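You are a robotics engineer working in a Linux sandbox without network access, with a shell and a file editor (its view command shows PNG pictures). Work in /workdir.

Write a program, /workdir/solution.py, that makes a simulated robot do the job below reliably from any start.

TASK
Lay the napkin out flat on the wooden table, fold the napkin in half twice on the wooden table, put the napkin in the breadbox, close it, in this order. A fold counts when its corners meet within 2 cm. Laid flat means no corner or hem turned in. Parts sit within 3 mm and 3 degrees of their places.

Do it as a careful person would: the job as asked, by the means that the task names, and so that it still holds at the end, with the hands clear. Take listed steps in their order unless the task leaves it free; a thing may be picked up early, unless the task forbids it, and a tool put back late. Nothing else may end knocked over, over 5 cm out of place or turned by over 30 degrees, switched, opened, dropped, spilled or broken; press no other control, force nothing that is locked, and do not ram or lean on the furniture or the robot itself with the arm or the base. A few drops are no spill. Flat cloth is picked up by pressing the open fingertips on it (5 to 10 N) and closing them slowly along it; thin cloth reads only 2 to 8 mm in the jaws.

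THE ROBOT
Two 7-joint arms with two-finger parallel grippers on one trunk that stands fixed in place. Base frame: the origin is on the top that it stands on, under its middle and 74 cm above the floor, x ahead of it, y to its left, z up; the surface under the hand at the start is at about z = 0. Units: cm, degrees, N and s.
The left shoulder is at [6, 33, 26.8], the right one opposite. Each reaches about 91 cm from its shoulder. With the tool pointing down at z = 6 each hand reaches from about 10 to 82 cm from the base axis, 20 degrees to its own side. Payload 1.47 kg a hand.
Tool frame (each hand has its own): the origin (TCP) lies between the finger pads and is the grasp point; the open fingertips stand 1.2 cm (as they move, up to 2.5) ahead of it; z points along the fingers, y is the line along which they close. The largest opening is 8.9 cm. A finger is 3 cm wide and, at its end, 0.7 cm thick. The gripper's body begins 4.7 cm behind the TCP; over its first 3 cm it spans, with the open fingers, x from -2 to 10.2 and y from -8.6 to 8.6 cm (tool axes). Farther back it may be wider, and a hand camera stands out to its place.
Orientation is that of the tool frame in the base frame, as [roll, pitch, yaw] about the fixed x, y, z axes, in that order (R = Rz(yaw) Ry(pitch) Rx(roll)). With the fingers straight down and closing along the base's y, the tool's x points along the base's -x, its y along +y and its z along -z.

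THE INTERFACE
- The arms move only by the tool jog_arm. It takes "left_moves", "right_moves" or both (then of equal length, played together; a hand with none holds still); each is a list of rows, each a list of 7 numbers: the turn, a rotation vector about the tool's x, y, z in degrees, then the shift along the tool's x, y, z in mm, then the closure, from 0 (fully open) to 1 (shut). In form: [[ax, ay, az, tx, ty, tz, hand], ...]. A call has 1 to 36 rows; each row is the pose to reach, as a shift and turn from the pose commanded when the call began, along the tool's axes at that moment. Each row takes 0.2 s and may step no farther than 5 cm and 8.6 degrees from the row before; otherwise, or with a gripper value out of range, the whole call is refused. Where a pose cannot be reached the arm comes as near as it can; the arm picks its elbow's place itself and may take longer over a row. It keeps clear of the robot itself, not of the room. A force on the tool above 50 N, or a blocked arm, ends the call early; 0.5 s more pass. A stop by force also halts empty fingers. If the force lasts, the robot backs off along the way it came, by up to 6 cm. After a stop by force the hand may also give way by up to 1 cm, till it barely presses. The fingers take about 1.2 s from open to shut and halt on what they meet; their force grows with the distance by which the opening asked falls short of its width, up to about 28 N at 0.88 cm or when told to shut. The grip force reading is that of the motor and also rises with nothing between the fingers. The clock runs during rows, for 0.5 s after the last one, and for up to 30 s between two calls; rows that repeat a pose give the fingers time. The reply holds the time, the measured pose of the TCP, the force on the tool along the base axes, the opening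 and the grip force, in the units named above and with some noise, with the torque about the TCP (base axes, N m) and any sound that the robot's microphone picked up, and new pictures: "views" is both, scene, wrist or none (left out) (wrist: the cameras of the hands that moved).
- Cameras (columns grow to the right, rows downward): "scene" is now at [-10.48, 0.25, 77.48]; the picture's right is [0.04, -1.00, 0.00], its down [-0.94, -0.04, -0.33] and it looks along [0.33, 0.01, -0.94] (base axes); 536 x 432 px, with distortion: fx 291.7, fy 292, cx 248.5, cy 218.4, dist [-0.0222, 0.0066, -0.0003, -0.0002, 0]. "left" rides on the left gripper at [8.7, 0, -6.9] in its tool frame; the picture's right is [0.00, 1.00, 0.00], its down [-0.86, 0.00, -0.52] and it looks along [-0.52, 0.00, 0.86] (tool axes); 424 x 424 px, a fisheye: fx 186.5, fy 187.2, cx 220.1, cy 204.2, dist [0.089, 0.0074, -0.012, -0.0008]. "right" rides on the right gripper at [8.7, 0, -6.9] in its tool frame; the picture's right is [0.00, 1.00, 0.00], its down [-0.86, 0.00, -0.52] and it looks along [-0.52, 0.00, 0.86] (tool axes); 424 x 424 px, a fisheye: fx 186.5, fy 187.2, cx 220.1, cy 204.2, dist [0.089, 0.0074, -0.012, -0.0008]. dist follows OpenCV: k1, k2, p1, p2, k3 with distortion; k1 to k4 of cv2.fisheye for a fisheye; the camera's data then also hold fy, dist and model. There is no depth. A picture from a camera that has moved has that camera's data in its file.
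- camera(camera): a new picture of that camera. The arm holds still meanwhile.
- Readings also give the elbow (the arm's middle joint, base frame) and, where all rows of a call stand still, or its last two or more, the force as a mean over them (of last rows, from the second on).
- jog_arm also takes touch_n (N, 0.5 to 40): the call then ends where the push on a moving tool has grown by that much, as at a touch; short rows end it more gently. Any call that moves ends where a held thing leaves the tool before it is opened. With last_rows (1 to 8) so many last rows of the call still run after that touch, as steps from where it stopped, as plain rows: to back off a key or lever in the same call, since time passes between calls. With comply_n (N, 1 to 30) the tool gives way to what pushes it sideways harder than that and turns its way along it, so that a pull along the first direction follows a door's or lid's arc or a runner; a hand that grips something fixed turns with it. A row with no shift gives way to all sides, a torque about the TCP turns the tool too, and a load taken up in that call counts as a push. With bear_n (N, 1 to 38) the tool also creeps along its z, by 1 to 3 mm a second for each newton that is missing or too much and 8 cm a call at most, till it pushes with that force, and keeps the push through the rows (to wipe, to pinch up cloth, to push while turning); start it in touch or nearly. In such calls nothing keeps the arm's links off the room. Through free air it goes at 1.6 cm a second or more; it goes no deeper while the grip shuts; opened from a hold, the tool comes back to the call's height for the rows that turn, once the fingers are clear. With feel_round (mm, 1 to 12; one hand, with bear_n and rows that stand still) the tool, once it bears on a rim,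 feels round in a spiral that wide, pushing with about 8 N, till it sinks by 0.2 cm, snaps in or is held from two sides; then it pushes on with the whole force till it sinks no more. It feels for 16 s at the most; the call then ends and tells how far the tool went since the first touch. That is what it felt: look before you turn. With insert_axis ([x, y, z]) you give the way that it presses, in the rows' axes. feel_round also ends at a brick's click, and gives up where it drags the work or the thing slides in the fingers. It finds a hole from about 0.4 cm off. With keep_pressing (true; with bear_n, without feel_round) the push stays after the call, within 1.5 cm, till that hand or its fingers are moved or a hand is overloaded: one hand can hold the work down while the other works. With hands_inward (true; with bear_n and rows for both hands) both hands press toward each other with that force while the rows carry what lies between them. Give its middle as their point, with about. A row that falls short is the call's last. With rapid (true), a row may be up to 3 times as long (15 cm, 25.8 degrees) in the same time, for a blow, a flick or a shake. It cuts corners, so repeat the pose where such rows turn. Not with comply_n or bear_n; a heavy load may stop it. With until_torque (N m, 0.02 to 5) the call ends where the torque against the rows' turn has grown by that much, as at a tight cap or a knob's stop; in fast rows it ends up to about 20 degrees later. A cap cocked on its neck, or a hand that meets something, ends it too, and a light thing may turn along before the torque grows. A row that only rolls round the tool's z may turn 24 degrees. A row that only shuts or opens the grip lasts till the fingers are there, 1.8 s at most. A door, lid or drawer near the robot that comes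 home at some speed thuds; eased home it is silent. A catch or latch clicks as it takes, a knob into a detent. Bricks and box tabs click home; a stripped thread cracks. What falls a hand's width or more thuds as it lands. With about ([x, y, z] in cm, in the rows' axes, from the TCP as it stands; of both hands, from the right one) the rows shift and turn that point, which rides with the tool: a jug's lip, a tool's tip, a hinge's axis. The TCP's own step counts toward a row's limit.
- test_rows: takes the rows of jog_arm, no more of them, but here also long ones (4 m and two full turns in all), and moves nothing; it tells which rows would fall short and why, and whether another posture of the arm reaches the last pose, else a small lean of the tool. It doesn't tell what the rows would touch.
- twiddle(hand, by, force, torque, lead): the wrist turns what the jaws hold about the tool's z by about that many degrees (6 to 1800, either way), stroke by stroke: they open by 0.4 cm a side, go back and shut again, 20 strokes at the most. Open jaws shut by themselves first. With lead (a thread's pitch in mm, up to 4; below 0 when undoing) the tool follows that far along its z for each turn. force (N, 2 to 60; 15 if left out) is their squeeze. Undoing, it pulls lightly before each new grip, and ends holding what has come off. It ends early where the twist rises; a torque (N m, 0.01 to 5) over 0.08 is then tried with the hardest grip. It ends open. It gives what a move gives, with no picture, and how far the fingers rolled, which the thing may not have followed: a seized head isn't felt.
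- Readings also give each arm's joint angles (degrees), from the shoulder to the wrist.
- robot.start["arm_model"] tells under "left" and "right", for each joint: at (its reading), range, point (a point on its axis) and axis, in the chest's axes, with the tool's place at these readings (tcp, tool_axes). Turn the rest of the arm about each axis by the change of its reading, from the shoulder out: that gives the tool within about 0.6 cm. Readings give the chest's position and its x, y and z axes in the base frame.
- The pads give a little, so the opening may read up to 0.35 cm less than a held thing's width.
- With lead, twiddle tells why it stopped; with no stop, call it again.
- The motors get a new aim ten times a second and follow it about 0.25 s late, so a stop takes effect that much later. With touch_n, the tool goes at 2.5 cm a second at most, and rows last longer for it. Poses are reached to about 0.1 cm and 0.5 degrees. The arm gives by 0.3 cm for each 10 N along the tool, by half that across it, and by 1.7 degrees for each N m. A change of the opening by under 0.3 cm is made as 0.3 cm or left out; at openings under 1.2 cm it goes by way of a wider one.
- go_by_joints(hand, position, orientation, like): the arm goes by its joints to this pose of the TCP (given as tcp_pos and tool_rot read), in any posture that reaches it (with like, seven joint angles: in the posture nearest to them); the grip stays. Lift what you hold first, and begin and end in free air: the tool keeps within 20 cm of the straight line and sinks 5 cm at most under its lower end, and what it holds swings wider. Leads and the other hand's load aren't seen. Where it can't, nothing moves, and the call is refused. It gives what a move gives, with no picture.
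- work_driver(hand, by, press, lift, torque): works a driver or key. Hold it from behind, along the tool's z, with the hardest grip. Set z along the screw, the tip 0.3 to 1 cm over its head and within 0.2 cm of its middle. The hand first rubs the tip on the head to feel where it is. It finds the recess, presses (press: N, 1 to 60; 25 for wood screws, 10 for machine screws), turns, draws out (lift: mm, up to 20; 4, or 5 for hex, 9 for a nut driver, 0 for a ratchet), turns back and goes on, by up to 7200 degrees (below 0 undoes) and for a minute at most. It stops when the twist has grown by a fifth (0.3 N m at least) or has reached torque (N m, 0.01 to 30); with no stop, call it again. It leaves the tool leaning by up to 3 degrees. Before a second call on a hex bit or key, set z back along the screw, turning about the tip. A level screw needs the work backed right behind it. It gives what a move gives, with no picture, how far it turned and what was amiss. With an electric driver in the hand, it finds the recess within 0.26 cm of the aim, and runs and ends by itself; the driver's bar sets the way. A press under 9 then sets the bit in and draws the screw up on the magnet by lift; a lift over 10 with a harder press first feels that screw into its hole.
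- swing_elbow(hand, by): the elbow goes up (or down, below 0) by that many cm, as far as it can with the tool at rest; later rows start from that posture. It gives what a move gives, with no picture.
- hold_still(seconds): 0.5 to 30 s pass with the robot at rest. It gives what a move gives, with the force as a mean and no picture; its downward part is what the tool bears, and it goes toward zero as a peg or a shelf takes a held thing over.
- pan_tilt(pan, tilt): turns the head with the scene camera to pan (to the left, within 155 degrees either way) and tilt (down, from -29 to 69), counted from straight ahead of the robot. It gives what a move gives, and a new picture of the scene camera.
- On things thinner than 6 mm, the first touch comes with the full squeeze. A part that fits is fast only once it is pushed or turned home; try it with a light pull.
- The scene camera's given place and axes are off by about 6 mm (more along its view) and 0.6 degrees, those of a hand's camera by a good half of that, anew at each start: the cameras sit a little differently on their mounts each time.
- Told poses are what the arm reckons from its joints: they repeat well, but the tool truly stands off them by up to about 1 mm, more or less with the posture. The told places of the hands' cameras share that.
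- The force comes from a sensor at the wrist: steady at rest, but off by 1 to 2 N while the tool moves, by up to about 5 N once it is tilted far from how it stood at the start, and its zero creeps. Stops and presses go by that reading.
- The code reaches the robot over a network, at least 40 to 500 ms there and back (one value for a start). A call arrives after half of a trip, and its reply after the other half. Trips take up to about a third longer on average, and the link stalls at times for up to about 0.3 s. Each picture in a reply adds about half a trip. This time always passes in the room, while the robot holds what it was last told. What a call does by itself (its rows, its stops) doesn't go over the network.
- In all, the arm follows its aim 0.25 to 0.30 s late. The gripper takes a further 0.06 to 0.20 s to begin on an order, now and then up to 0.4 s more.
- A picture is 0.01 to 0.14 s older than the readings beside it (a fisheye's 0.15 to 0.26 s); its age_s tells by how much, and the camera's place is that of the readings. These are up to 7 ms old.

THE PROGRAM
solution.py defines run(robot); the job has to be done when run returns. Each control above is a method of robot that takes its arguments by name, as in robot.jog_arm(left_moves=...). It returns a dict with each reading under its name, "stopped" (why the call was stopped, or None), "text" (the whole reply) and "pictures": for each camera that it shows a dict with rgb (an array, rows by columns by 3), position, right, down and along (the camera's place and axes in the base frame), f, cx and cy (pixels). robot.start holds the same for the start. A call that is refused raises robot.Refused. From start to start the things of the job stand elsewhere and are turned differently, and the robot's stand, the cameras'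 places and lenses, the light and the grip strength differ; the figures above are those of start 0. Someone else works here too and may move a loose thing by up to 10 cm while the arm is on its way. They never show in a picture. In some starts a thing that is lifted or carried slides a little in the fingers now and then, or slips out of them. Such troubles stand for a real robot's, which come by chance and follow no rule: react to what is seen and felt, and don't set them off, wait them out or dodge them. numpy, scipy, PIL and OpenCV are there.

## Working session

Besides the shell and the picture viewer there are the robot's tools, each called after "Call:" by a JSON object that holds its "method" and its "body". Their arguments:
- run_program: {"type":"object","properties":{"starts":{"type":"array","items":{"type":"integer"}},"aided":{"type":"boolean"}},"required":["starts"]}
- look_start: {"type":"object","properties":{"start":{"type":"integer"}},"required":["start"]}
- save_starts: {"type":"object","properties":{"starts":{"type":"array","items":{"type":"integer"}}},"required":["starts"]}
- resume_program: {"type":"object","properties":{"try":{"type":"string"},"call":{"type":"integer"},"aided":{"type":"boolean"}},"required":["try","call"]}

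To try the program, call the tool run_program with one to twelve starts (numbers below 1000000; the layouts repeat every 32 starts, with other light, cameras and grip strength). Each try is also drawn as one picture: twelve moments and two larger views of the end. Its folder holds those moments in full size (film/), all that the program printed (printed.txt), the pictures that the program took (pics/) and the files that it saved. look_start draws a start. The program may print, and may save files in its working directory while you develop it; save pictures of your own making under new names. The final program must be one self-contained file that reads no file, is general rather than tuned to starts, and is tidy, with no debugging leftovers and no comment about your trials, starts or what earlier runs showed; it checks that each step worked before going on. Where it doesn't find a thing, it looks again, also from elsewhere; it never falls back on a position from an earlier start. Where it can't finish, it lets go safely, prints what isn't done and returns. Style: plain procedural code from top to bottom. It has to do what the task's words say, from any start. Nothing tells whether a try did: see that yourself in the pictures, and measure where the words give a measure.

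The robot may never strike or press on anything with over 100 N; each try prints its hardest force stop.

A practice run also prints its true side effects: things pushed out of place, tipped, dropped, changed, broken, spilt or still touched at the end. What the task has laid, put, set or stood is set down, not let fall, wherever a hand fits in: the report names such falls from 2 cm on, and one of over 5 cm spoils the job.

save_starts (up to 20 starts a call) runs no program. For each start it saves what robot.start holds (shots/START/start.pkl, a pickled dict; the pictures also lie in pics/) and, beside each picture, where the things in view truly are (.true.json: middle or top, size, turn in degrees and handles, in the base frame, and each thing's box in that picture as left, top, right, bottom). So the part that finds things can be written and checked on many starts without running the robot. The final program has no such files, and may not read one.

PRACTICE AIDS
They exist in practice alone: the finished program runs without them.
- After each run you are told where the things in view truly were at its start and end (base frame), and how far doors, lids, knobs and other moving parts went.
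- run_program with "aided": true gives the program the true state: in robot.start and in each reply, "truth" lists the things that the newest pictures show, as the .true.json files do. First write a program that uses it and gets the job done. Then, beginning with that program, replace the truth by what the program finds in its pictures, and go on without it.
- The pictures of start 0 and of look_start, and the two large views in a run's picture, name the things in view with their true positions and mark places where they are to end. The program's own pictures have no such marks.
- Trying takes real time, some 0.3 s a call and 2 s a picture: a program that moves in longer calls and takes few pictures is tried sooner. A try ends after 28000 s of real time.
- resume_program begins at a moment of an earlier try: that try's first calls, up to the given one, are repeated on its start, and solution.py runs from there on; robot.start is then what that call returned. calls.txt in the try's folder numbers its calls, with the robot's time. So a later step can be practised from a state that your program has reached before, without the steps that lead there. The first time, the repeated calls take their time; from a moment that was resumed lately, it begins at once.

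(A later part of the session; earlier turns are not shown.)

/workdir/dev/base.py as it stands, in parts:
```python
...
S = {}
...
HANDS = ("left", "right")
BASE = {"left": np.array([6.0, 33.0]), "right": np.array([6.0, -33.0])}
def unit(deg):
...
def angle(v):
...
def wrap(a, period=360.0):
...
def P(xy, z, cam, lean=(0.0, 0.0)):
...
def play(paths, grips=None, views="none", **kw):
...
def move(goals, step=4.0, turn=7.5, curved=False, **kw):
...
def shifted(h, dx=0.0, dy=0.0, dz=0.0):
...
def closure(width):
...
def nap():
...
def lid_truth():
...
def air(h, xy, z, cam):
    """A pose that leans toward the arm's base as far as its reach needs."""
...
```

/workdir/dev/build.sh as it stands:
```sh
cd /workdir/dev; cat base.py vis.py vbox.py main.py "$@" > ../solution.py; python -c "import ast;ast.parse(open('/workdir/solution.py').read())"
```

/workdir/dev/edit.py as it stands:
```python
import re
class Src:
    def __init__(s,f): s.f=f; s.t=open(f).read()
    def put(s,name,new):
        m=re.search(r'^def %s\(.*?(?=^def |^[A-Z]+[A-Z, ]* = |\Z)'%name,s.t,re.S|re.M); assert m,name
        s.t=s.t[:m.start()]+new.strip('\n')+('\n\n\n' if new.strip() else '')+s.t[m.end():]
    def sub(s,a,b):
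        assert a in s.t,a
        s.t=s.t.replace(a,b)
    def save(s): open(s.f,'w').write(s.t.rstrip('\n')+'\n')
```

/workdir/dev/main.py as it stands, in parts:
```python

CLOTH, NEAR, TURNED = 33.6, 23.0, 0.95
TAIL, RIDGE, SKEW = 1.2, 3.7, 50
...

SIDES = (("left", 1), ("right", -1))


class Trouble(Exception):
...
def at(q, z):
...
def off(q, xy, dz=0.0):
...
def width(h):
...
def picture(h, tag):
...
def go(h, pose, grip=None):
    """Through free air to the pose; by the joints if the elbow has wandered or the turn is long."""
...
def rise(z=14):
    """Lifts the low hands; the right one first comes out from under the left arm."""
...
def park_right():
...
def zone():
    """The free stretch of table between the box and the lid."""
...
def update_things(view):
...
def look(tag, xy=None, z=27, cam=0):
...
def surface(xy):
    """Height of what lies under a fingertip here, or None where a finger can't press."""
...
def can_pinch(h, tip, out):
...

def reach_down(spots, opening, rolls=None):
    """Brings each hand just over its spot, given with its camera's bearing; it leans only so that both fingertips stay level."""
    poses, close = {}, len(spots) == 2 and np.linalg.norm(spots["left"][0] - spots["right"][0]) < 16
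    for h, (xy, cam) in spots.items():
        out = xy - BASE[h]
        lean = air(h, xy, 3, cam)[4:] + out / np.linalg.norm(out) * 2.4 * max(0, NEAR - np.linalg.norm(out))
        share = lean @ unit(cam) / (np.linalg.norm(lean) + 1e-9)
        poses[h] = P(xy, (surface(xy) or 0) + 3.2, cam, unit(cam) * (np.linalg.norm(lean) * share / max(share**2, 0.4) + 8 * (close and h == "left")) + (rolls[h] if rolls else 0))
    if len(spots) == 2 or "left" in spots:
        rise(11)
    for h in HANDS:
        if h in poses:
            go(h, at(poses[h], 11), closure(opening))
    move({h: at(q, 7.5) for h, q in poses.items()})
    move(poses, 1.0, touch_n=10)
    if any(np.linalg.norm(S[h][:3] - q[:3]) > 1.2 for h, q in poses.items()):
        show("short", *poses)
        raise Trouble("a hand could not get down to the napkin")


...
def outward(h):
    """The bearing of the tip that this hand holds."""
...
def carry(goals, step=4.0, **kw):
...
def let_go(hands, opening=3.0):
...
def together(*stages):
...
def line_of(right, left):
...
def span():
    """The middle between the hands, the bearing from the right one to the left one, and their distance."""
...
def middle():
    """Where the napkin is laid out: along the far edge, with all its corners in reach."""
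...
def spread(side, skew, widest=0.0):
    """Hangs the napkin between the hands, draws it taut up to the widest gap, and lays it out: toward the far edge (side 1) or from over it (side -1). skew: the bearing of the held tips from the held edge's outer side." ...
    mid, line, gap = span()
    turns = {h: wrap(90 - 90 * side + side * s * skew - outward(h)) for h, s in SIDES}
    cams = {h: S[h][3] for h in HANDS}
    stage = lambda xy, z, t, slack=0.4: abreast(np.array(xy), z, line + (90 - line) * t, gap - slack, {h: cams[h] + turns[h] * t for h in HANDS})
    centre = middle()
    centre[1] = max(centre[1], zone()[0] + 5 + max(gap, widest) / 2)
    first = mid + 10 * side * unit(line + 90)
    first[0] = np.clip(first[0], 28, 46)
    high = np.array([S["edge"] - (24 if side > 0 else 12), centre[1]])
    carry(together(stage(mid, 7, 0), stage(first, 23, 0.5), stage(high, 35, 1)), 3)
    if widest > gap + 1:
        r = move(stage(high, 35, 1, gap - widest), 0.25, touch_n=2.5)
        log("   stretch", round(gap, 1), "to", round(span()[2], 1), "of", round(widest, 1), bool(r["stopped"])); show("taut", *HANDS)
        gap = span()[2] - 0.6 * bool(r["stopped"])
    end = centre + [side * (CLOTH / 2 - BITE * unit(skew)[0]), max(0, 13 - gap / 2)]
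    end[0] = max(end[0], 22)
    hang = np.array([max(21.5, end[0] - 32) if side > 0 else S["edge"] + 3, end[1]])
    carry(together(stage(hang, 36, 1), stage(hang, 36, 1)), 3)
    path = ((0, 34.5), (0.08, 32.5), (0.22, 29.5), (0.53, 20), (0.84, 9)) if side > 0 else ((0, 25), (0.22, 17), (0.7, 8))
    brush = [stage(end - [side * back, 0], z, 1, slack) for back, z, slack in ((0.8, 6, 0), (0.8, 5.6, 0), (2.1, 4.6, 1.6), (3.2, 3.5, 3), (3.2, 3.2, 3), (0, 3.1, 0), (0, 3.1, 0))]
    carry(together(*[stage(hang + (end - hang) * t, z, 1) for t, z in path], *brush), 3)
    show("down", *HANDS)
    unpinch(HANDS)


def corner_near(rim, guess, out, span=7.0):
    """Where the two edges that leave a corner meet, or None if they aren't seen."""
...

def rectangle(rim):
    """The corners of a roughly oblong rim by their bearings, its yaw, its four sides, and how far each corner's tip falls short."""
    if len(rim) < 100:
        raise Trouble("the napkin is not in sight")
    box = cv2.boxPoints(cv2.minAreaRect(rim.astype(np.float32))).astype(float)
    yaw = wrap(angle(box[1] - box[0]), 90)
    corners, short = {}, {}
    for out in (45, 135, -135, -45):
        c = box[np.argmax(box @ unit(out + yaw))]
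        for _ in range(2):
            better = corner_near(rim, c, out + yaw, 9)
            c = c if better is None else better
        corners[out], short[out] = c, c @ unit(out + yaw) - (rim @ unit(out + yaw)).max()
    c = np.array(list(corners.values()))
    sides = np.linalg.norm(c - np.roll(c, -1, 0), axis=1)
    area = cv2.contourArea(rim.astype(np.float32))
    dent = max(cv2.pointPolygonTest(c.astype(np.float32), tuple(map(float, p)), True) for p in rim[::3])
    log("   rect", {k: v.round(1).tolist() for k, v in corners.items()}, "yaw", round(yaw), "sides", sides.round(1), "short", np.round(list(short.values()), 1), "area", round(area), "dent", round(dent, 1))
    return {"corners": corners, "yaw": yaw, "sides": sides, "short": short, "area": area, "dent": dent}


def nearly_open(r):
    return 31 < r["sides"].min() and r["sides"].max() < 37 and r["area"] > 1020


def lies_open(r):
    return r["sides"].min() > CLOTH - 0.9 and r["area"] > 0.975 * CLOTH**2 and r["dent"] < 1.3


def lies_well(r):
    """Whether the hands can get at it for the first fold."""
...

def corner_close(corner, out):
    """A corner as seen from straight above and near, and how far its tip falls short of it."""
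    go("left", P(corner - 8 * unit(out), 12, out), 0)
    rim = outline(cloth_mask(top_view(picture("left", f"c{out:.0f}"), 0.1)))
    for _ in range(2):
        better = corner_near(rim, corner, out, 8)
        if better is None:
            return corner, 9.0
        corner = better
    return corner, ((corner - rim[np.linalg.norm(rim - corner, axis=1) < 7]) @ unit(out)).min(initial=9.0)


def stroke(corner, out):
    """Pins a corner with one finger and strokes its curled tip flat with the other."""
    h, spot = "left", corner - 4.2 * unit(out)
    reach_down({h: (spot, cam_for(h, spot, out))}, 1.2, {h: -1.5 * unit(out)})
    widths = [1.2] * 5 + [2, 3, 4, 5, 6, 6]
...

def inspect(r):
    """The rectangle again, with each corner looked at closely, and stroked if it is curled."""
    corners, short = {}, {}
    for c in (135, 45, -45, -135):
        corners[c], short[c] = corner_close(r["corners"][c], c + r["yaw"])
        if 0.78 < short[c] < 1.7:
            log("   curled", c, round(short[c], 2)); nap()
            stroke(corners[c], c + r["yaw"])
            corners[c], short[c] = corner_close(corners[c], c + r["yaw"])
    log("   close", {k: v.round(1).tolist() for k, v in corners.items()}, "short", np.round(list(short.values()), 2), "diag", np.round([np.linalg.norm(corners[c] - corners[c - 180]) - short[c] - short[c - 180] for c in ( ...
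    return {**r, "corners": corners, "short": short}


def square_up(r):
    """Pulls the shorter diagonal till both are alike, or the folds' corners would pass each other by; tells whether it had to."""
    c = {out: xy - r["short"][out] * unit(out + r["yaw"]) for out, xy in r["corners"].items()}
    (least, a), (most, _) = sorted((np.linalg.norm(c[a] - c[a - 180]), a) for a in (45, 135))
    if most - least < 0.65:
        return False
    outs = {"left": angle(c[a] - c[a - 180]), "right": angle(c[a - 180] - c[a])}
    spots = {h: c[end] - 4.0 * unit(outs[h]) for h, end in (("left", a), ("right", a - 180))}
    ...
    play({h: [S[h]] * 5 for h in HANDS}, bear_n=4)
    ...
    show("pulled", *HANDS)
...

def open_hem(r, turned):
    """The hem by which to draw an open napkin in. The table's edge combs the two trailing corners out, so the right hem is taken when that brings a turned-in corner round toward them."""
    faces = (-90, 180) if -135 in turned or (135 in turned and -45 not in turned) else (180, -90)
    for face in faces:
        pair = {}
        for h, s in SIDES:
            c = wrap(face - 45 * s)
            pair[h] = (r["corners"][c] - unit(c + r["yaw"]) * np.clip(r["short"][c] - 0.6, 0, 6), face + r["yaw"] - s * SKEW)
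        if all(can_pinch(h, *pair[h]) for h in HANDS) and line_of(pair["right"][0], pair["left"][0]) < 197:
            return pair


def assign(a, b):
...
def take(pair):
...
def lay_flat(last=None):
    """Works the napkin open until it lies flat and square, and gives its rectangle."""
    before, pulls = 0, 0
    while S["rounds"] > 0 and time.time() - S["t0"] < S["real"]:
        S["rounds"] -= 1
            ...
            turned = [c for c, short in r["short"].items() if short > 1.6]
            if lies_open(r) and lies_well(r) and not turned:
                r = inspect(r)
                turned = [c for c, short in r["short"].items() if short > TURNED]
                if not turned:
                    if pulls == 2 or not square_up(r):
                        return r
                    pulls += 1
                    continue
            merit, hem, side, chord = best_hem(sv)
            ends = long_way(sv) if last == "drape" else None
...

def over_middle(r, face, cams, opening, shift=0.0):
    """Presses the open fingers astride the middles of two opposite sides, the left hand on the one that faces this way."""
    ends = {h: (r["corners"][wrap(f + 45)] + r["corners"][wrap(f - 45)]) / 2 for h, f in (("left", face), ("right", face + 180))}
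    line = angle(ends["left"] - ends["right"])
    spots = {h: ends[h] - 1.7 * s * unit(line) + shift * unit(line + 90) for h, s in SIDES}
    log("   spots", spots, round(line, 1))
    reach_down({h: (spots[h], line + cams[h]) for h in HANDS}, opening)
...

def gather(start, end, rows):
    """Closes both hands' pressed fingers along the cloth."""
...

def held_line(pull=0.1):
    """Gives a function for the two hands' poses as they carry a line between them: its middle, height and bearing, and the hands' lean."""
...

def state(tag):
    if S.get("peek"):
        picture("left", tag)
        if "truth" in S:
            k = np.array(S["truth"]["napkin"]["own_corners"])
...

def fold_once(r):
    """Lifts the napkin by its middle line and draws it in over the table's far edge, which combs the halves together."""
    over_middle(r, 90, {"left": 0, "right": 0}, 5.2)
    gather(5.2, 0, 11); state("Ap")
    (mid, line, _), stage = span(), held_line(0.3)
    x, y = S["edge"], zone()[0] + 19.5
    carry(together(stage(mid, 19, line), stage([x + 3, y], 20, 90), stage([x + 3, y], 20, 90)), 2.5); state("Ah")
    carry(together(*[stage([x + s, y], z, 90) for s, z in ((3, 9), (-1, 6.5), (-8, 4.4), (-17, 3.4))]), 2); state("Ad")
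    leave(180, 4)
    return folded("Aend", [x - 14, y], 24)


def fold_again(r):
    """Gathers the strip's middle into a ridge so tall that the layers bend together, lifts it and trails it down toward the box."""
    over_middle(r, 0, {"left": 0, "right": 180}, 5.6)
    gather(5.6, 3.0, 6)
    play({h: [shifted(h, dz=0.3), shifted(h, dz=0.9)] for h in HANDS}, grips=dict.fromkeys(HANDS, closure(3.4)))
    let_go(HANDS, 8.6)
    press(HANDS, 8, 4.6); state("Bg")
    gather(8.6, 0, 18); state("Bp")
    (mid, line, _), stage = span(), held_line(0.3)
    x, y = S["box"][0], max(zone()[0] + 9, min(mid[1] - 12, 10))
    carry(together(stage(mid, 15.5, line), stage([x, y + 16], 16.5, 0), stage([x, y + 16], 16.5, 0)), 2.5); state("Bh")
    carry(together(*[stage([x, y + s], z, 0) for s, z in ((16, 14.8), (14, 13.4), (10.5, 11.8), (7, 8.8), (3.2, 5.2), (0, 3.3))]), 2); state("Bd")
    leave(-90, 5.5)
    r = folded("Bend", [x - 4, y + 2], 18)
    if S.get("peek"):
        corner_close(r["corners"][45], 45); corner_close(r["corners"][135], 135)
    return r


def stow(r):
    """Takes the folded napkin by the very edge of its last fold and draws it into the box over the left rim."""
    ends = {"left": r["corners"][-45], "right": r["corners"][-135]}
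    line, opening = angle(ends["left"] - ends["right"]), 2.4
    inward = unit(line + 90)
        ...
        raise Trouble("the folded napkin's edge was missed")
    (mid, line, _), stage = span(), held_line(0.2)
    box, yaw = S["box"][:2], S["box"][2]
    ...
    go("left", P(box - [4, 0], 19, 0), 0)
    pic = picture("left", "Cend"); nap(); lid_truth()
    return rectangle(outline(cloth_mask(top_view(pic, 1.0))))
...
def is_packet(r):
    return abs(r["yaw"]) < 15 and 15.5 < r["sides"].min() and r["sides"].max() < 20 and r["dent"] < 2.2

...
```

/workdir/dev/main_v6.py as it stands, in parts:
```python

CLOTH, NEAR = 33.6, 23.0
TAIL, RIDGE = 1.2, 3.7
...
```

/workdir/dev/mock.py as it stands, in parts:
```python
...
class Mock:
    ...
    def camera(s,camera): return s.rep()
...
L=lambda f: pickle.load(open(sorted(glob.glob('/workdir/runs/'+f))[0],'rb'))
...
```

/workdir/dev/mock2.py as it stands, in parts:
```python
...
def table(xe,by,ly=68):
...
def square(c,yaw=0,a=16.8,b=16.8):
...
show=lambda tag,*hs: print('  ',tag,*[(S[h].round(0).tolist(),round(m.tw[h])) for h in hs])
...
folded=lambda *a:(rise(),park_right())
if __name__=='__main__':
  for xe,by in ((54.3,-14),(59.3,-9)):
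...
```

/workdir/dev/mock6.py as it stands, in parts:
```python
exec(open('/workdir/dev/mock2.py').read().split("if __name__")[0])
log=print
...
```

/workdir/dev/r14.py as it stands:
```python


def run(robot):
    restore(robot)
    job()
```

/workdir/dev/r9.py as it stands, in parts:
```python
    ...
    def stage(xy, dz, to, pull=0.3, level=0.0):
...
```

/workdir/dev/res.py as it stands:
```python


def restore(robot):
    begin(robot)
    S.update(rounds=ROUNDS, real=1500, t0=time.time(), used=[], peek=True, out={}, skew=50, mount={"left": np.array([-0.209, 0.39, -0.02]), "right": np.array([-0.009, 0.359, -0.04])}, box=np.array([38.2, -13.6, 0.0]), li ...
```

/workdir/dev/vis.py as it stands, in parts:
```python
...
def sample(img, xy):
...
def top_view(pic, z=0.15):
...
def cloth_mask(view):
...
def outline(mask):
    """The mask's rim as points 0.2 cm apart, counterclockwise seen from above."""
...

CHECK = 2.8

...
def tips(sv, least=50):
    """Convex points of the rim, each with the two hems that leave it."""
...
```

View /tmp/a.png

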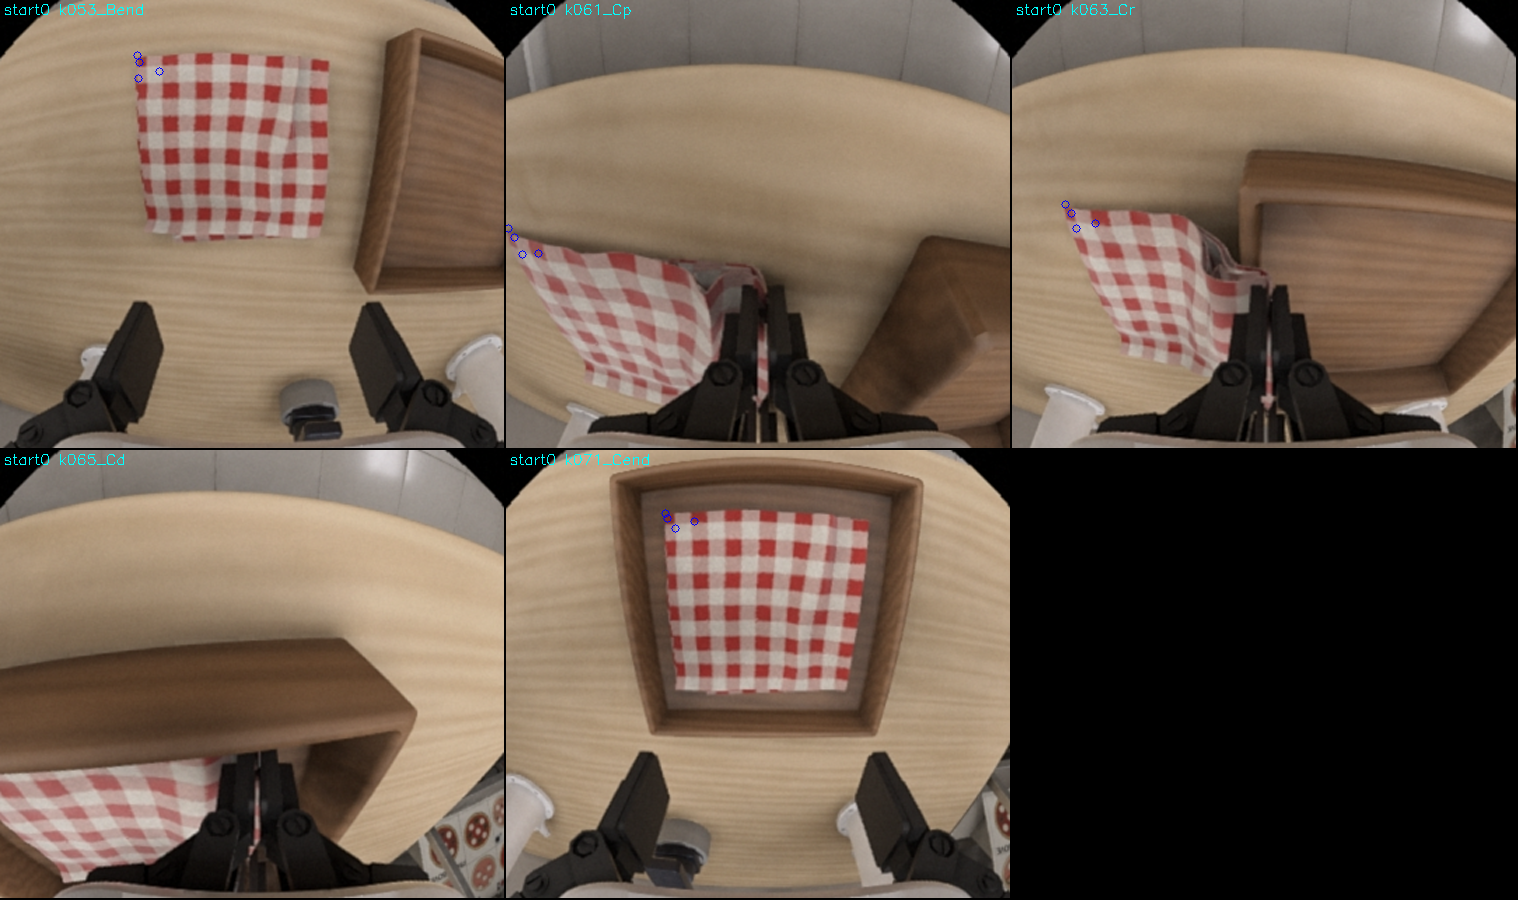

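```bash
cd /workdir/dev; grep -h MOVED ../runs/0*/log.txt | head; cat > /tmp/ed1.py <<'EOF'
from edit import Src
s=Src('main.py')
s.put('reach_down','''
def level(h, xy, cam):
    """The lean that a hand needs to get down here, laid along its camera's bearing so that both fingertips stay level."""
    out = xy - BASE[h]
    lean = air(h, xy, 3, cam)[4:] + unit(angle(out)) * 2.4 * max(0, NEAR - np.linalg.norm(out))
    share = lean @ unit(cam) / (np.linalg.norm(lean) + 1e-9)
    return unit(cam) * np.linalg.norm(lean) * share / max(share**2, 0.4)


def descend(poses):
    move({h: at(q, 7.5) for h, q in poses.items()})
    move(poses, 1.0, touch_n=10)
    if any(np.linalg.norm(S[h][:3] - q[:3]) > 1.2 for h, q in poses.items()):
        show("short", *poses)
        raise Trouble("a hand could not get down to the napkin")


def reach_down(spots, opening, rolls=None):
    """Brings each hand just over its spot, given with its camera's bearing, and gives the poses."""
    close = len(spots) == 2 and np.linalg.norm(spots["left"][0] - spots["right"][0]) < 16
    poses = {h: P(xy, (surface(xy) or 0) + 3.2, cam, level(h, xy, cam) + 8 * (close and h == "left") * unit(cam) + (rolls[h] if rolls else 0)) for h, (xy, cam) in spots.items()}
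    rise(11)
    for h in HANDS:
        if h in poses:
            go(h, at(poses[h], 11), closure(opening))
    descend(poses)
    return poses
''')
s.put('press','''
def press(hands, opening):
    """Presses the open fingertips down and rolls each hand until both of its fingers bear."""
    rest, half = S["last"], opening / 2 + 0.35
    roll, gain = dict.fromkeys(hands, 0.0), dict.fromkeys(hands, 2.8)
    for rows in (6, 3, 3, 3, 3):
        r = play({h: [S[h] + np.r_[0, 0, 0, 0, roll[h] * unit(S[h][3] + 90)]] * rows for h in hands}, bear_n=8)
        shares = {}
        for h in hands:
            f, m = (np.subtract(r[h + key], rest[h + key]) for key in ("_force", "_moment"))
            shares[h] = (100 * np.array([-m[1], m[0]]) - 2.3 * f[:2]) @ unit(S[h][3] + 90) / max(f[2], 3) / half
            gain[h] /= 2 if shares[h] * roll[h] > 0.1 else 1
            roll[h] = -gain[h] / half * np.clip(shares[h], -1, 1)
        log("     press", *(f"{h} {shares[h]:.2f} z {S[h][2]:.2f}" for h in hands))
        if max(map(abs, shares.values())) < 0.45:
            break


def gather(drifts, start, end=0.0):
    """Closes the pressed fingers along the cloth; each hand drifts so far for each cm that it closes."""
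    for _ in range(3):
        widths = [*np.linspace(start, end, int((start - end) / 0.5) + 2)[1:], end]
        paths = {h: [off(S[h], drift * (start - w)) for w in widths] for h, drift in drifts.items()}
        if not play(paths, {h: [closure(w) for w in widths] for h in drifts}, bear_n=8)["stopped"]:
            break
        start = max(end, min(map(width, drifts)))
    show("gathered", *drifts)
''')
s.put('gather','') if False else None
t=s.t; i=t.rindex('def gather(start, end, rows)'); j=t.index('def held_line'); s.t=t[:i]+t[j:]
s.put('pinch','''
def pinch(tips, ridge=RIDGE, tail=TAIL, lean=0.0):
    """tips: for each hand, a tip of the cloth, the bearing in which it points, and the bearing of the hand's camera. The outer finger presses on the tip and draws it to the inner one. A hand that comes up empty bites deeper."""
    outs = {h: unit(tips[h][1]) for h in tips}
    poses = reach_down({h: (xy - outs[h] * (tail + ridge / 2), cam) for h, (xy, _, cam) in tips.items()}, ridge, {h: lean * outs[h] for h in tips})
    empty = list(tips)
    for tries in range(3):
        opening = ridge + 0.9 * tries
        if tries:
            move({h: [shifted(h, dz=1.5)] for h in empty})
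            let_go(empty, opening)
            move({h: off(poses[h], -outs[h] * tries * (1.3 if tail > 0 else 0.45), 0.4) for h in empty}, 1.0)
        press(empty, opening)
        gather({h: -0.45 * outs[h] for h in empty}, opening)
        S["out"].update({h: tips[h][1] - S[h][3] for h in empty})
        empty = [h for h in tips if width(h) < 0.05]
        if not empty:
            return
        log("   EMPTY", empty)
    nap()
    raise Trouble("a pinch came up empty")
''')
s.put('unpinch','''
def unpinch(hands, opening=RIDGE + 1.2):
    """The pinch in reverse: presses the fingertips down, the outer one the harder, and draws the ridge flat."""
    move({h: np.r_[S[h][:4], level(h, S[h][:2], S[h][3]) + 1.2 * unit(outward(h))] for h in hands})
    play({h: [S[h]] * 5 for h in hands}, bear_n=4)
    widths = [0, *np.linspace(0, opening, 9)[1:], opening]
    play({h: [off(S[h], unit(outward(h)) * w * 0.47) for w in widths] for h in hands}, {h: [closure(w) for w in widths] for h in hands}, bear_n=4)
    show("unpinched", *hands)
    move({h: shifted(h, dz=9) for h in hands}, step=2.5)
''')
s.sub('''    brush = [stage(end - [side * back, 0], z, 1, slack) for back, z, slack in ((0.8, 6, 0), (0.8, 5.6, 0), (2.1, 4.6, 1.6), (3.2, 3.5, 3), (3.2, 3.2, 3), (0, 3.1, 0), (0, 3.1, 0))]
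    carry(together(*[stage(hang + (end - hang) * t, z, 1) for t, z in path], *brush), 3)
''','''    carry(together(*[stage(hang + (end - hang) * t, z, 1) for t, z in path], stage(end - [1.3 * side, 0], 5, 1, 0.2), stage(end, 3.4, 1, 0)), 3)
''')
s.sub('''    c = np.array(list(corners.values()))
    sides = np.linalg.norm(c - np.roll(c, -1, 0), axis=1)
    area''','''    c, sides = np.array(list(corners.values())), sides_of(corners)
    area''')
s.sub('def rectangle(rim):','''def sides_of(corners):
    c = np.array([corners[out] for out in CORNERS])
    return np.linalg.norm(c - np.roll(c, -1, 0), axis=1)


def rectangle(rim):''')
s.sub('    for out in (45, 135, -135, -45):\n        c = box','    for out in CORNERS:\n        c = box')
s.sub('SIDES = (("left", 1), ("right", -1))','SIDES = (("left", 1), ("right", -1))\nCORNERS = (45, 135, -135, -45)')
s.sub('CLOTH, NEAR, TURNED = 33.6, 23.0, 0.95','CLOTH, NEAR = 33.6, 23.0')
s.put('nearly_open','''
def nearly_open(r):
    return 29 < r["sides"].min() and r["sides"].max() < 38 and r["area"] > 1020
''')
s.put('lies_open','''
def lies_open(r):
    return r["sides"].min() > 32.2 and r["area"] > 1090 and r["dent"] < 1.6 and max(r["short"].values()) < 1.7
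''')
s.put('corner_close','''
def corner_close(corner, out):
    """A corner as seen from straight above and near, how far its tip falls short of it, and how short or blunt the tip is."""
    go("left", P(corner - 8 * unit(out), 12, out), 0)
    rim = outline(cloth_mask(top_view(picture("left", f"c{out:.0f}"), 0.1)))
    for _ in range(2):
        better = corner_near(rim, corner, out, 8)
        if better is None or np.linalg.norm(rim - better, axis=1).min() > 6:
            return corner, 3.0, 3.0
        corner = better
    near = rim[np.linalg.norm(rim - corner, axis=1) < 7]
    short = (corner - near) @ unit(out)
    blunt = np.ptp(near[short < short.min() + 0.4] @ unit(out + 90))
    log("     corner", round(out), "short %.2f blunt %.2f" % (short.min(), blunt))
    return corner, short.min(), max(short.min(), blunt - 1.05)
''')
s.put('inspect','''
def inspect(r):
    """The rectangle again, with each corner looked at closely and stroked if it is curled, and the flaw that is left at each."""
    corners, short, flaws = {}, {}, {}
    for c in (135, 45, -45, -135):
        corners[c], short[c], flaws[c] = corner_close(r["corners"][c], c + r["yaw"])
        if 0.8 < flaws[c] < 2.0:
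            log("   curled", c, round(flaws[c], 2)); nap()
            stroke(corners[c], c + r["yaw"])
            corners[c], short[c], flaws[c] = corner_close(corners[c], c + r["yaw"])
    log("   close", {k: v.round(1).tolist() for k, v in corners.items()}, "flaws", np.round(list(flaws.values()), 2), "sides", sides_of(corners).round(1), "diag", np.round([np.linalg.norm(corners[c] - corners[c - 180]) - short[c] - short[c - 180] for c in (45, 135)], 2)); nap()
    return {**r, "corners": corners, "short": short, "sides": sides_of(corners)}, flaws
''')
s.sub('if most - least < 0.65:','if most - least < 0.8:')
s.put('open_hem','''
def open_hem(r, turned):
    """The hem by which to draw an open napkin in. The table's edge combs the two trailing corners out; taking the right hem brings each corner round to them in turn."""
    doubtful = turned + [c for i, c in enumerate(CORNERS) if r["sides"][[i - 1, i]].max() < CLOTH - 0.5]
    for face in (180, -90) if -45 in doubtful and -135 not in doubtful else (-90, 180):
        pair = {}
        for h, s in SIDES:
            c = wrap(face - 45 * s)
            pair[h] = (r["corners"][c] - unit(c + r["yaw"]) * np.clip(r["short"][c] - 0.6, 0, 6), face + r["yaw"] - s * SKEW)
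        if all(can_pinch(h, *pair[h]) for h in HANDS) and line_of(pair["right"][0], pair["left"][0]) < 197:
            return pair
''')
s.sub('''    before, pulls = 0, 0
''','''    before = pulls = ease = 0
''')
s.sub('''            if lies_open(r) and lies_well(r) and not turned:
                r = inspect(r)
                turned = [c for c, short in r["short"].items() if short > TURNED]
                if not turned:
                    if pulls == 2 or not square_up(r):
                        return r
                    pulls += 1
                    continue
''','''            if lies_open(r) and lies_well(r):
                r, flaws = inspect(r)
                turned = [c for c in CORNERS if flaws[c] > 0.97 + ease / 3]
                if not turned and pulls < 2 and square_up(r):
                    log("-> square")
                    pulls += 1
                    continue
                if not turned and min(r["sides"].min() + 0.25, (r["sides"][:2] + r["sides"][2:]).min() / 2) > 33.25 - ease:
                    return overview("flat", sum(r["corners"].values()) / 4, 27)
                ease = min(ease + 0.12, 0.6)
''')
s.put('folded','''
def overview(tag, xy, z):
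    view = look(tag, xy, z)
    update_things(view)
    return {**rectangle(outline(cloth_mask(view))), "view": view}
''')
s.put('over_middle','''
def waves(view, spot, across):
    """The check pattern on each side of a spot as a complex number, its phase counted from the spot along this bearing."""
    u, v = np.meshgrid(3.4 + np.arange(40) * CHECK / 20, np.arange(-1.1, 1.2, 0.2))
    found = []
    for s in (u, -u):
        pts = spot + s[..., None] * unit(across) + v[..., None] * unit(across + 90)
        red, seen = np.minimum(sample(view["red"], pts), 0.7), sample(view["ok"], pts) > 0.9
        red = (red - (red * seen).sum() / (seen.sum() + 1)) * seen
        found.append((red * np.exp(-2j * np.pi * s / CHECK)).mean())
    return np.array(found)


def raise_ridge(view, spots, cams, opening, lead):
    """Takes the cloth by a ridge along the line between two spots. One side gives more than the other as a ridge begins, so a low one comes first; the checks then show where the line has gone, and the hands gather the rest from there, a little to its left by lead."""
    line, still = angle(spots["left"] - spots["right"]), dict.fromkeys(HANDS, np.zeros(2))
    log("   spots", spots, round(line, 1))
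    poses = reach_down({h: (spots[h], line + cams[h]) for h in HANDS}, 5.2)
    press(HANDS, 5.2)
    gather(still, 5.2, 3.0)
    play({h: [shifted(h, dz=0.3), shifted(h, dz=0.9), shifted(h, dz=2.5)] for h in HANDS}, dict.fromkeys(HANDS, closure(3.4)))
    move({h: [at(poses[h], 9)] * 2 for h in HANDS}, grips=dict.fromkeys(HANDS, closure(opening)))
    for h in HANDS:
        before, now = (waves(v, spots[h], line + 90) for v in (view, top_view(picture(h, "ridge"), 0.3)))
        moved = wrap(np.angle(before / (now + 1e-9)) * CHECK / (2 * np.pi) + [1, -1], CHECK)
        log("   servo", h, "moved", (moved - [1, -1]).round(2), "amp", abs(before).round(2), abs(now).round(2)); nap()
        poses[h] = off(poses[h], unit(line + 90) * (lead + moved.mean() * (abs(now).min() > 0.03)))
    descend(poses)
    press(HANDS, opening)
    gather(still, opening)
    if min(map(width, HANDS)) < 0.05:
        raise Trouble("a pinch came up empty")
''')
s.put('leave','''
def leave(way, tall):
    """Lets go of a ridge and lays it over this way with the back finger, like a flap."""
    let_go(HANDS, 3.6)
    arc = [(0, 2.35 + tall)] + [(1.7 + tall * c, 2.35 + tall * s) for c, s in map(unit, (80, 55, 35, 18))]
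    move({h: [at(off(S[h], along * unit(way)), z) for along, z in arc + [(arc[-1][0], 10)]] for h in HANDS}, 1.5)
''')
s.put('fold_once','''
def fold_once(r):
    """Lifts the napkin by its middle line, which runs between two rows of checks, and draws it in over the table's far edge, which combs the halves together."""
    ends = {h: (r["corners"][45 * s] + r["corners"][135 * s]) / 2 for h, s in SIDES}
    line, spots = angle(ends["left"] - ends["right"]), {}
    for h, s in SIDES:
        spot = ends[h] - 1.7 * s * unit(line)
        spots[h] = spot - unit(line + 90) * np.angle(-waves(r["view"], spot, line + 90).prod()) * CHECK / (4 * np.pi)
        log("   snap", h, (spots[h] - spot).round(2))
    raise_ridge(r["view"], spots, {"left": 0, "right": 0}, 5.4, -0.2); state("Ap")
    (mid, line, _), stage = span(), held_line()
    x, y = S["edge"], zone()[0] + 19.5
    carry(together(stage(mid, 19, line), stage([x + 3, y], 20, 90), stage([x + 3, y], 20, 90)), 2.5); state("Ah")
    carry(together(*[stage([x + s, y], z, 90) for s, z in ((3, 9), (-1, 6.5), (-8, 4.4), (-15.5, 3.4))]), 2); state("Ad")
    leave(180, 2.4)
    r = overview("Aend", [x - 14, y], 24); state("Ae", False)
    return r
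''')
s.put('fold_again','''
def fold_again(r):
    """Gathers the strip into a ridge midway between its open corners, so tall that the layers bend together, lifts it and trails it down toward the box."""
    c = r["corners"]
    across = unit(angle(0.7 * (c[45] - c[-45]) + 0.3 * (c[135] - c[-135])) - 90)
    far = (c[45] + c[-45]) / 2
    deep = (far - (c[135] + c[-135]) / 2) @ across
    raise_ridge(r["view"], {"left": far - 1.7 * across, "right": far - (deep - 1.7) * across}, {"left": 0, "right": 180}, 8.6, 0.2); state("Bp")
    (mid, line, _), stage = span(), held_line()
    y = zone()[0] + 10.5
    run = np.clip(27 - y, 15, 19)
    x = max(S["box"][0], min(42, 38 + 2 * (y + run - 26)))
    carry(together(stage(mid, 18.5, line), stage([x, y + run], 18.5, 0), stage([x, y + run], 18.5, 0)), 2.5); state("Bh")
    carry(together(*[stage([x, y + run * t], z, 0) for t, z in ((1, 16.2), (0.62, 14.2), (0.36, 10.3), (0.13, 5.6), (0, 3.3))]), 2); state("Bd")
    leave(-90, 3.4)
    r = overview("Bend", [x - 4, y + 2], 18); state("Be", False)
    return r
''')
s.sub('def held_line(pull=0.1):','def held_line(pull=0.3):')
s.sub('''def state(tag):
    if S.get("peek"):
        picture("left", tag)
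''','''def state(tag, new=True):
    if S.get("peek"):
        if new:
            picture("left", tag)
''')
a=s.t.index('    line, opening = angle(ends["left"] - ends["right"]), 2.4'); b=s.t.index('    (mid, line, _), stage = span(), held_line(0.2)')
s.t=s.t[:a]+'''    line = angle(ends["left"] - ends["right"])
    pinch({h: (ends[h] - 2.0 * s * unit(line), line - 90, line + 90 - 90 * s) for h, s in SIDES}, 3.3, -1.4, 5); state("Cp")
'''+s.t[b:]
s.sub('pic = picture("left", "Cend"); nap(); lid_truth()','pic = picture("left", "Cend"); state("Ce", False); lid_truth()')
s.sub('return abs(r["yaw"]) < 15 and 15.5 <','return abs(r["yaw"]) < 25 and 15.5 <')
s.save()
v=Src('vis.py'); v.sub('CHECK = 2.8','CHECK = 2.96'); v.save()
EOF
PYTHONPATH=. python /tmp/ed1.py && grep -n "press(\|gather(\|folded(" main.py; sed -i 's/^folded=.*//' mock2.py; cat > mock7.py <<'EOF'
exec(open('/workdir/dev/mock2.py').read().split("if __name__")[0])
log=lambda *a: None if 'press' in a[0] or 'hem?' in a[0] or a[0].startswith('  ') else print(*a)
S.update(out={})
m.pic=L('048_start28/k129_u08.pkl')['pic']; V=top_view(m.pic)
overview=lambda *a:(rise(),park_right())
for xe,by in ((54.3,-14),(59.3,-9),(59.3,-19),(54.3,-9)):
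    table(xe,by); rise(); park_right()
    r=square(middle(),0,17.1,17.1); r['sides']=np.full(4,34.); print(lies_well(r))
    for t in ([-45],[]):
        p=open_hem(r,t); take(p); spread(-1,SKEW); rise(); park_right()
    try: inspect(r)
    except Exception as e: print('insp',repr(e))
    fold_once({**r,'view':V}); fold_again({**square([xe-10.5,by+12+19.5],0,8.6,17.1),'view':V}); stow(square([xe-16,by+12+14.5],0,8.6,8.6))
EOF
python mock7.py 2>&1 | cut -c1-200 | tail -70
```

```text
   MOVED lid [39.3 58.   0.1] [38.7 63.4  1. ] 0.39
207:def press(hands, opening):
224:def gather(drifts, start, end=0.0):
246:        press(empty, opening)
247:        gather({h: -0.45 * outs[h] for h in empty}, opening)
658:    press(HANDS, 5.2)
659:    gather(still, 5.2, 3.0)
668:    press(HANDS, opening)
669:    gather(still, opening)
   gathered ([22.0, 46.0, 3.0, 40.0, 3.0, 3.0], 1) ([22.0, 20.0, 3.0, -40.0, 0.0, 0.0], -113)
   down ([23.0, 46.0, 3.0, 40.0, 3.0, 2.0], 1) ([23.0, 20.0, 3.0, -40.0, -0.0, -0.0], -112)
   unpinched ([21.0, 48.0, 3.0, 40.0, 2.0, 3.0], -5) ([21.0, 18.0, 3.0, -40.0, -1.0, -1.0], -113)
   gathered ([23.0, 19.0, 3.0, -50.0, 2.0, -2.0], -10) ([50.0, 19.0, 3.0, 50.0, -0.0, -0.0], 0)
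   down ([23.0, 46.0, 3.0, -123.0, 3.0, 2.0], -162) ([23.0, 20.0, 3.0, -40.0, -0.0, -0.0], -112)
  !!twist left -166 [21.6 47.3  3.4]
  !!twist left -166 [21.4 47.4  3.4]
  !!twist left -167 [21.2 47.6  3.4]
  !!twist left -168 [20.9 47.8  3.4]
  !!twist left -168 [20.9 47.8  3.4]
   unpinched ([21.0, 48.0, 3.0, -123.0, 1.0, 4.0], -168) ([21.0, 18.0, 3.0, -40.0, -1.0, -1.0], -113)
  !!twist left -168 [20.9 47.8  5.6]
  !!twist left -168 [20.9 47.8  7.9]
  !!twist left -168 [20.9 47.8 10.1]
  !!twist left -168 [20.9 47.8 12.4]
   gathered ([36.0, 48.0, 3.0, 92.0, -0.0, -0.0], 65) ([37.0, 18.0, 3.0, 92.0, -0.0, -0.0], 33)
   gathered ([36.0, 48.0, 3.0, 92.0, -0.0, -0.0], 65) ([37.0, 18.0, 3.0, 92.0, -0.0, -0.0], 34)
   gathered ([51.0, 18.0, 3.0, -0.0, 8.0, -0.0], 19) ([37.0, 18.0, 3.0, 180.0, 0.0, 0.0], 121)
   gathered ([51.0, 18.0, 3.0, -0.0, 8.0, 0.0], 19) ([37.0, 18.0, 3.0, 180.0, 0.0, 0.0], 121)
   gathered ([45.0, 6.0, 3.0, 0.0, 8.0, -5.0], 35) ([32.0, 6.0, 3.0, 180.0, -0.0, -5.0], 124)
======= 59.3 -9 [41.5 25. ]
True
   gathered ([27.0, 38.0, 3.0, 40.0, 3.0, 3.0], 26) ([27.0, 12.0, 3.0, -40.0, 0.0, 0.0], -104)
   down ([28.0, 38.0, 3.0, 40.0, 1.0, 0.0], 26) ([28.0, 12.0, 3.0, -40.0, -0.0, -0.0], -104)
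   unpinched ([26.0, 40.0, 3.0, 40.0, 0.0, 2.0], 20) ([26.0, 10.0, 3.0, -40.0, -1.0, -1.0], -105)
   gathered ([28.0, 11.0, 3.0, -50.0, -0.0, -0.0], -5) ([55.0, 11.0, 3.0, 50.0, -0.0, -0.0], 8)
   down ([28.0, 38.0, 3.0, -140.0, 1.0, 0.0], -154) ([28.0, 12.0, 3.0, -40.0, -0.0, -0.0], -104)
   unpinched ([26.0, 40.0, 3.0, -140.0, 0.0, 2.0], -160) ([26.0, 10.0, 3.0, -40.0, -1.0, -1.0], -105)
   stroked ([23.0, 42.0, 3.0, 45.0, 6.0, 4.0], 18)
   gathered ([42.0, 40.0, 3.0, 91.0, -0.0, -0.0], 79) ([42.0, 10.0, 3.0, 91.0, -0.0, -0.0], 41)
   gathered ([42.0, 40.0, 3.0, 91.0, -0.0, -0.0], 79) ([42.0, 10.0, 3.0, 91.0, -0.0, -0.0], 41)
   gathered ([56.0, 22.0, 3.0, -0.0, 8.0, 0.0], 12) ([42.0, 22.0, 3.0, 180.0, 0.0, 0.0], 123)
   gathered ([56.0, 23.0, 3.0, -0.0, 8.0, 0.0], 12) ([42.0, 23.0, 3.0, 180.0, -0.0, 0.0], 123)
   gathered ([50.0, 11.0, 3.0, -0.0, 8.0, -5.0], 27) ([37.0, 11.0, 3.0, 180.0, -0.0, -5.0], 125)
======= 59.3 -19 [41.5 25. ]
True
   gathered ([27.0, 38.0, 3.0, 40.0, 3.0, 3.0], 26) ([27.0, 12.0, 3.0, -40.0, 0.0, 0.0], -104)
   down ([28.0, 38.0, 3.0, 40.0, 1.0, 0.0], 26) ([28.0, 12.0, 3.0, -40.0, -0.0, -0.0], -104)
   unpinched ([26.0, 40.0, 3.0, 40.0, 0.0, 2.0], 20) ([26.0, 10.0, 3.0, -40.0, -1.0, -1.0], -105)
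   gathered ([28.0, 11.0, 3.0, -50.0, -0.0, -0.0], -5) ([55.0, 11.0, 3.0, 50.0, -0.0, -0.0], 8)
   down ([28.0, 38.0, 3.0, -140.0, 1.0, 0.0], -154) ([28.0, 12.0, 3.0, -40.0, -0.0, -0.0], -104)
   unpinched ([26.0, 40.0, 3.0, -140.0, 0.0, 2.0], -160) ([26.0, 10.0, 3.0, -40.0, -1.0, -1.0], -105)
   stroked ([23.0, 42.0, 3.0, 45.0, 6.0, 4.0], 18)
   gathered ([42.0, 40.0, 3.0, 91.0, -0.0, -0.0], 79) ([42.0, 10.0, 3.0, 91.0, 0.0, 0.0], 41)
   gathered ([42.0, 40.0, 3.0, 91.0, -0.0, -0.0], 79) ([42.0, 10.0, 3.0, 91.0, 0.0, 0.0], 41)
   gathered ([56.0, 12.0, 3.0, 0.0, 8.0, 0.0], 22) ([42.0, 13.0, 3.0, 180.0, 0.0, 0.0], 128)
   gathered ([56.0, 13.0, 3.0, -0.0, 8.0, 0.0], 22) ([42.0, 13.0, 3.0, 180.0, 0.0, 0.0], 128)
   gathered ([50.0, 1.0, 3.0, 0.0, 8.0, -5.0], 37) ([37.0, 1.0, 3.0, 180.0, -0.0, -5.0], 132)
======= 54.3 -9 [36.5 33. ]
True
   gathered ([22.0, 46.0, 3.0, 40.0, 3.0, 3.0], 1) ([22.0, 20.0, 3.0, -40.0, -0.0, -0.0], -113)
   down ([23.0, 46.0, 3.0, 40.0, 3.0, 2.0], 1) ([23.0, 20.0, 3.0, -40.0, -0.0, -0.0], -112)
   unpinched ([21.0, 48.0, 3.0, 40.0, 2.0, 3.0], -5) ([21.0, 18.0, 3.0, -40.0, -1.0, -1.0], -113)
   gathered ([23.0, 19.0, 3.0, -50.0, 2.0, -2.0], -10) ([50.0, 19.0, 3.0, 50.0, -0.0, -0.0], 0)
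   down ([23.0, 46.0, 3.0, -123.0, 3.0, 2.0], -162) ([23.0, 20.0, 3.0, -40.0, -0.0, -0.0], -112)
  !!twist left -166 [21.6 47.3  3.4]
  !!twist left -166 [21.4 47.4  3.4]
  !!twist left -167 [21.2 47.6  3.4]
  !!twist left -168 [20.9 47.8  3.4]
  !!twist left -168 [20.9 47.8  3.4]
   unpinched ([21.0, 48.0, 3.0, -123.0, 1.0, 4.0], -168) ([21.0, 18.0, 3.0, -40.0, -1.0, -1.0], -113)
  !!twist left -168 [20.9 47.8  5.6]
  !!twist left -168 [20.9 47.8  7.9]
  !!twist left -168 [20.9 47.8 10.1]
  !!twist left -168 [20.9 47.8 12.4]
   gathered ([36.0, 48.0, 3.0, 92.0, -0.0, -0.0], 65) ([37.0, 18.0, 3.0, 92.0, -0.0, -0.0], 33)
   gathered ([36.0, 48.0, 3.0, 92.0, -0.0, -0.0], 65) ([37.0, 18.0, 3.0, 92.0, -0.0, -0.0], 34)
   gathered ([51.0, 22.0, 3.0, -0.0, 8.0, 0.0], 13) ([37.0, 22.0, 3.0, 180.0, 0.0, 0.0], 119)
   gathered ([51.0, 23.0, 3.0, -0.0, 8.0, 0.0], 13) ([37.0, 23.0, 3.0, 180.0, 0.0, 0.0], 119)
   gathered ([45.0, 11.0, 3.0, 0.0, 8.0, -5.0], 30) ([32.0, 11.0, 3.0, 180.0, -0.0, -5.0], 120)
```

```bash
cd /workdir/dev; sh build.sh res.py r14.py
```

```text
(no output)
```

Call:
{"method": "resume_program", "body": {"try": "035_start0", "call": 185, "aided": true}}

```text
start 0: the program ran to its end; ended at 829 s after 173 calls; force stops 0; side effects: none; picture: runs/049_start0/film.png
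truly, at the start (base frame, cm): napkin middle [7.6, 58.5, 1.8], its own corners [[5.6, 62.8, 0.1], [13.8, 66.0, 1.2], [14.9, 55.0, 0.4], [-1.5, 51.3, 0.1]], 27% lying open; wooden table top [15.3, 16.0, 0.0], turned -90.0 degrees; breadbox inside top [38.3, -14.0, 0.6], turned 90.0 degrees; breadbox lid middle [39.3, 58.0, 2.1], turned 90.0 degrees; breadbox middle [38.3, -14.0, 2.5], turned 90.0 degrees
truly, at the end (base frame, cm): napkin middle [37.6, 33.4, 0.2], its own corners [[53.8, 16.5, 0.2], [25.2, 20.9, 0.2], [22.2, 50.6, 0.5], [53.6, 49.5, 0.1]], 92% lying open; wooden table top [15.3, 16.0, 0.0], turned -90.0 degrees; breadbox inside top [38.3, -14.0, 0.6], turned 90.0 degrees; breadbox lid middle [39.2, 66.9, 2.1], turned 90.0 degrees; breadbox middle [38.3, -14.0, 2.5], turned 90.0 degrees
```

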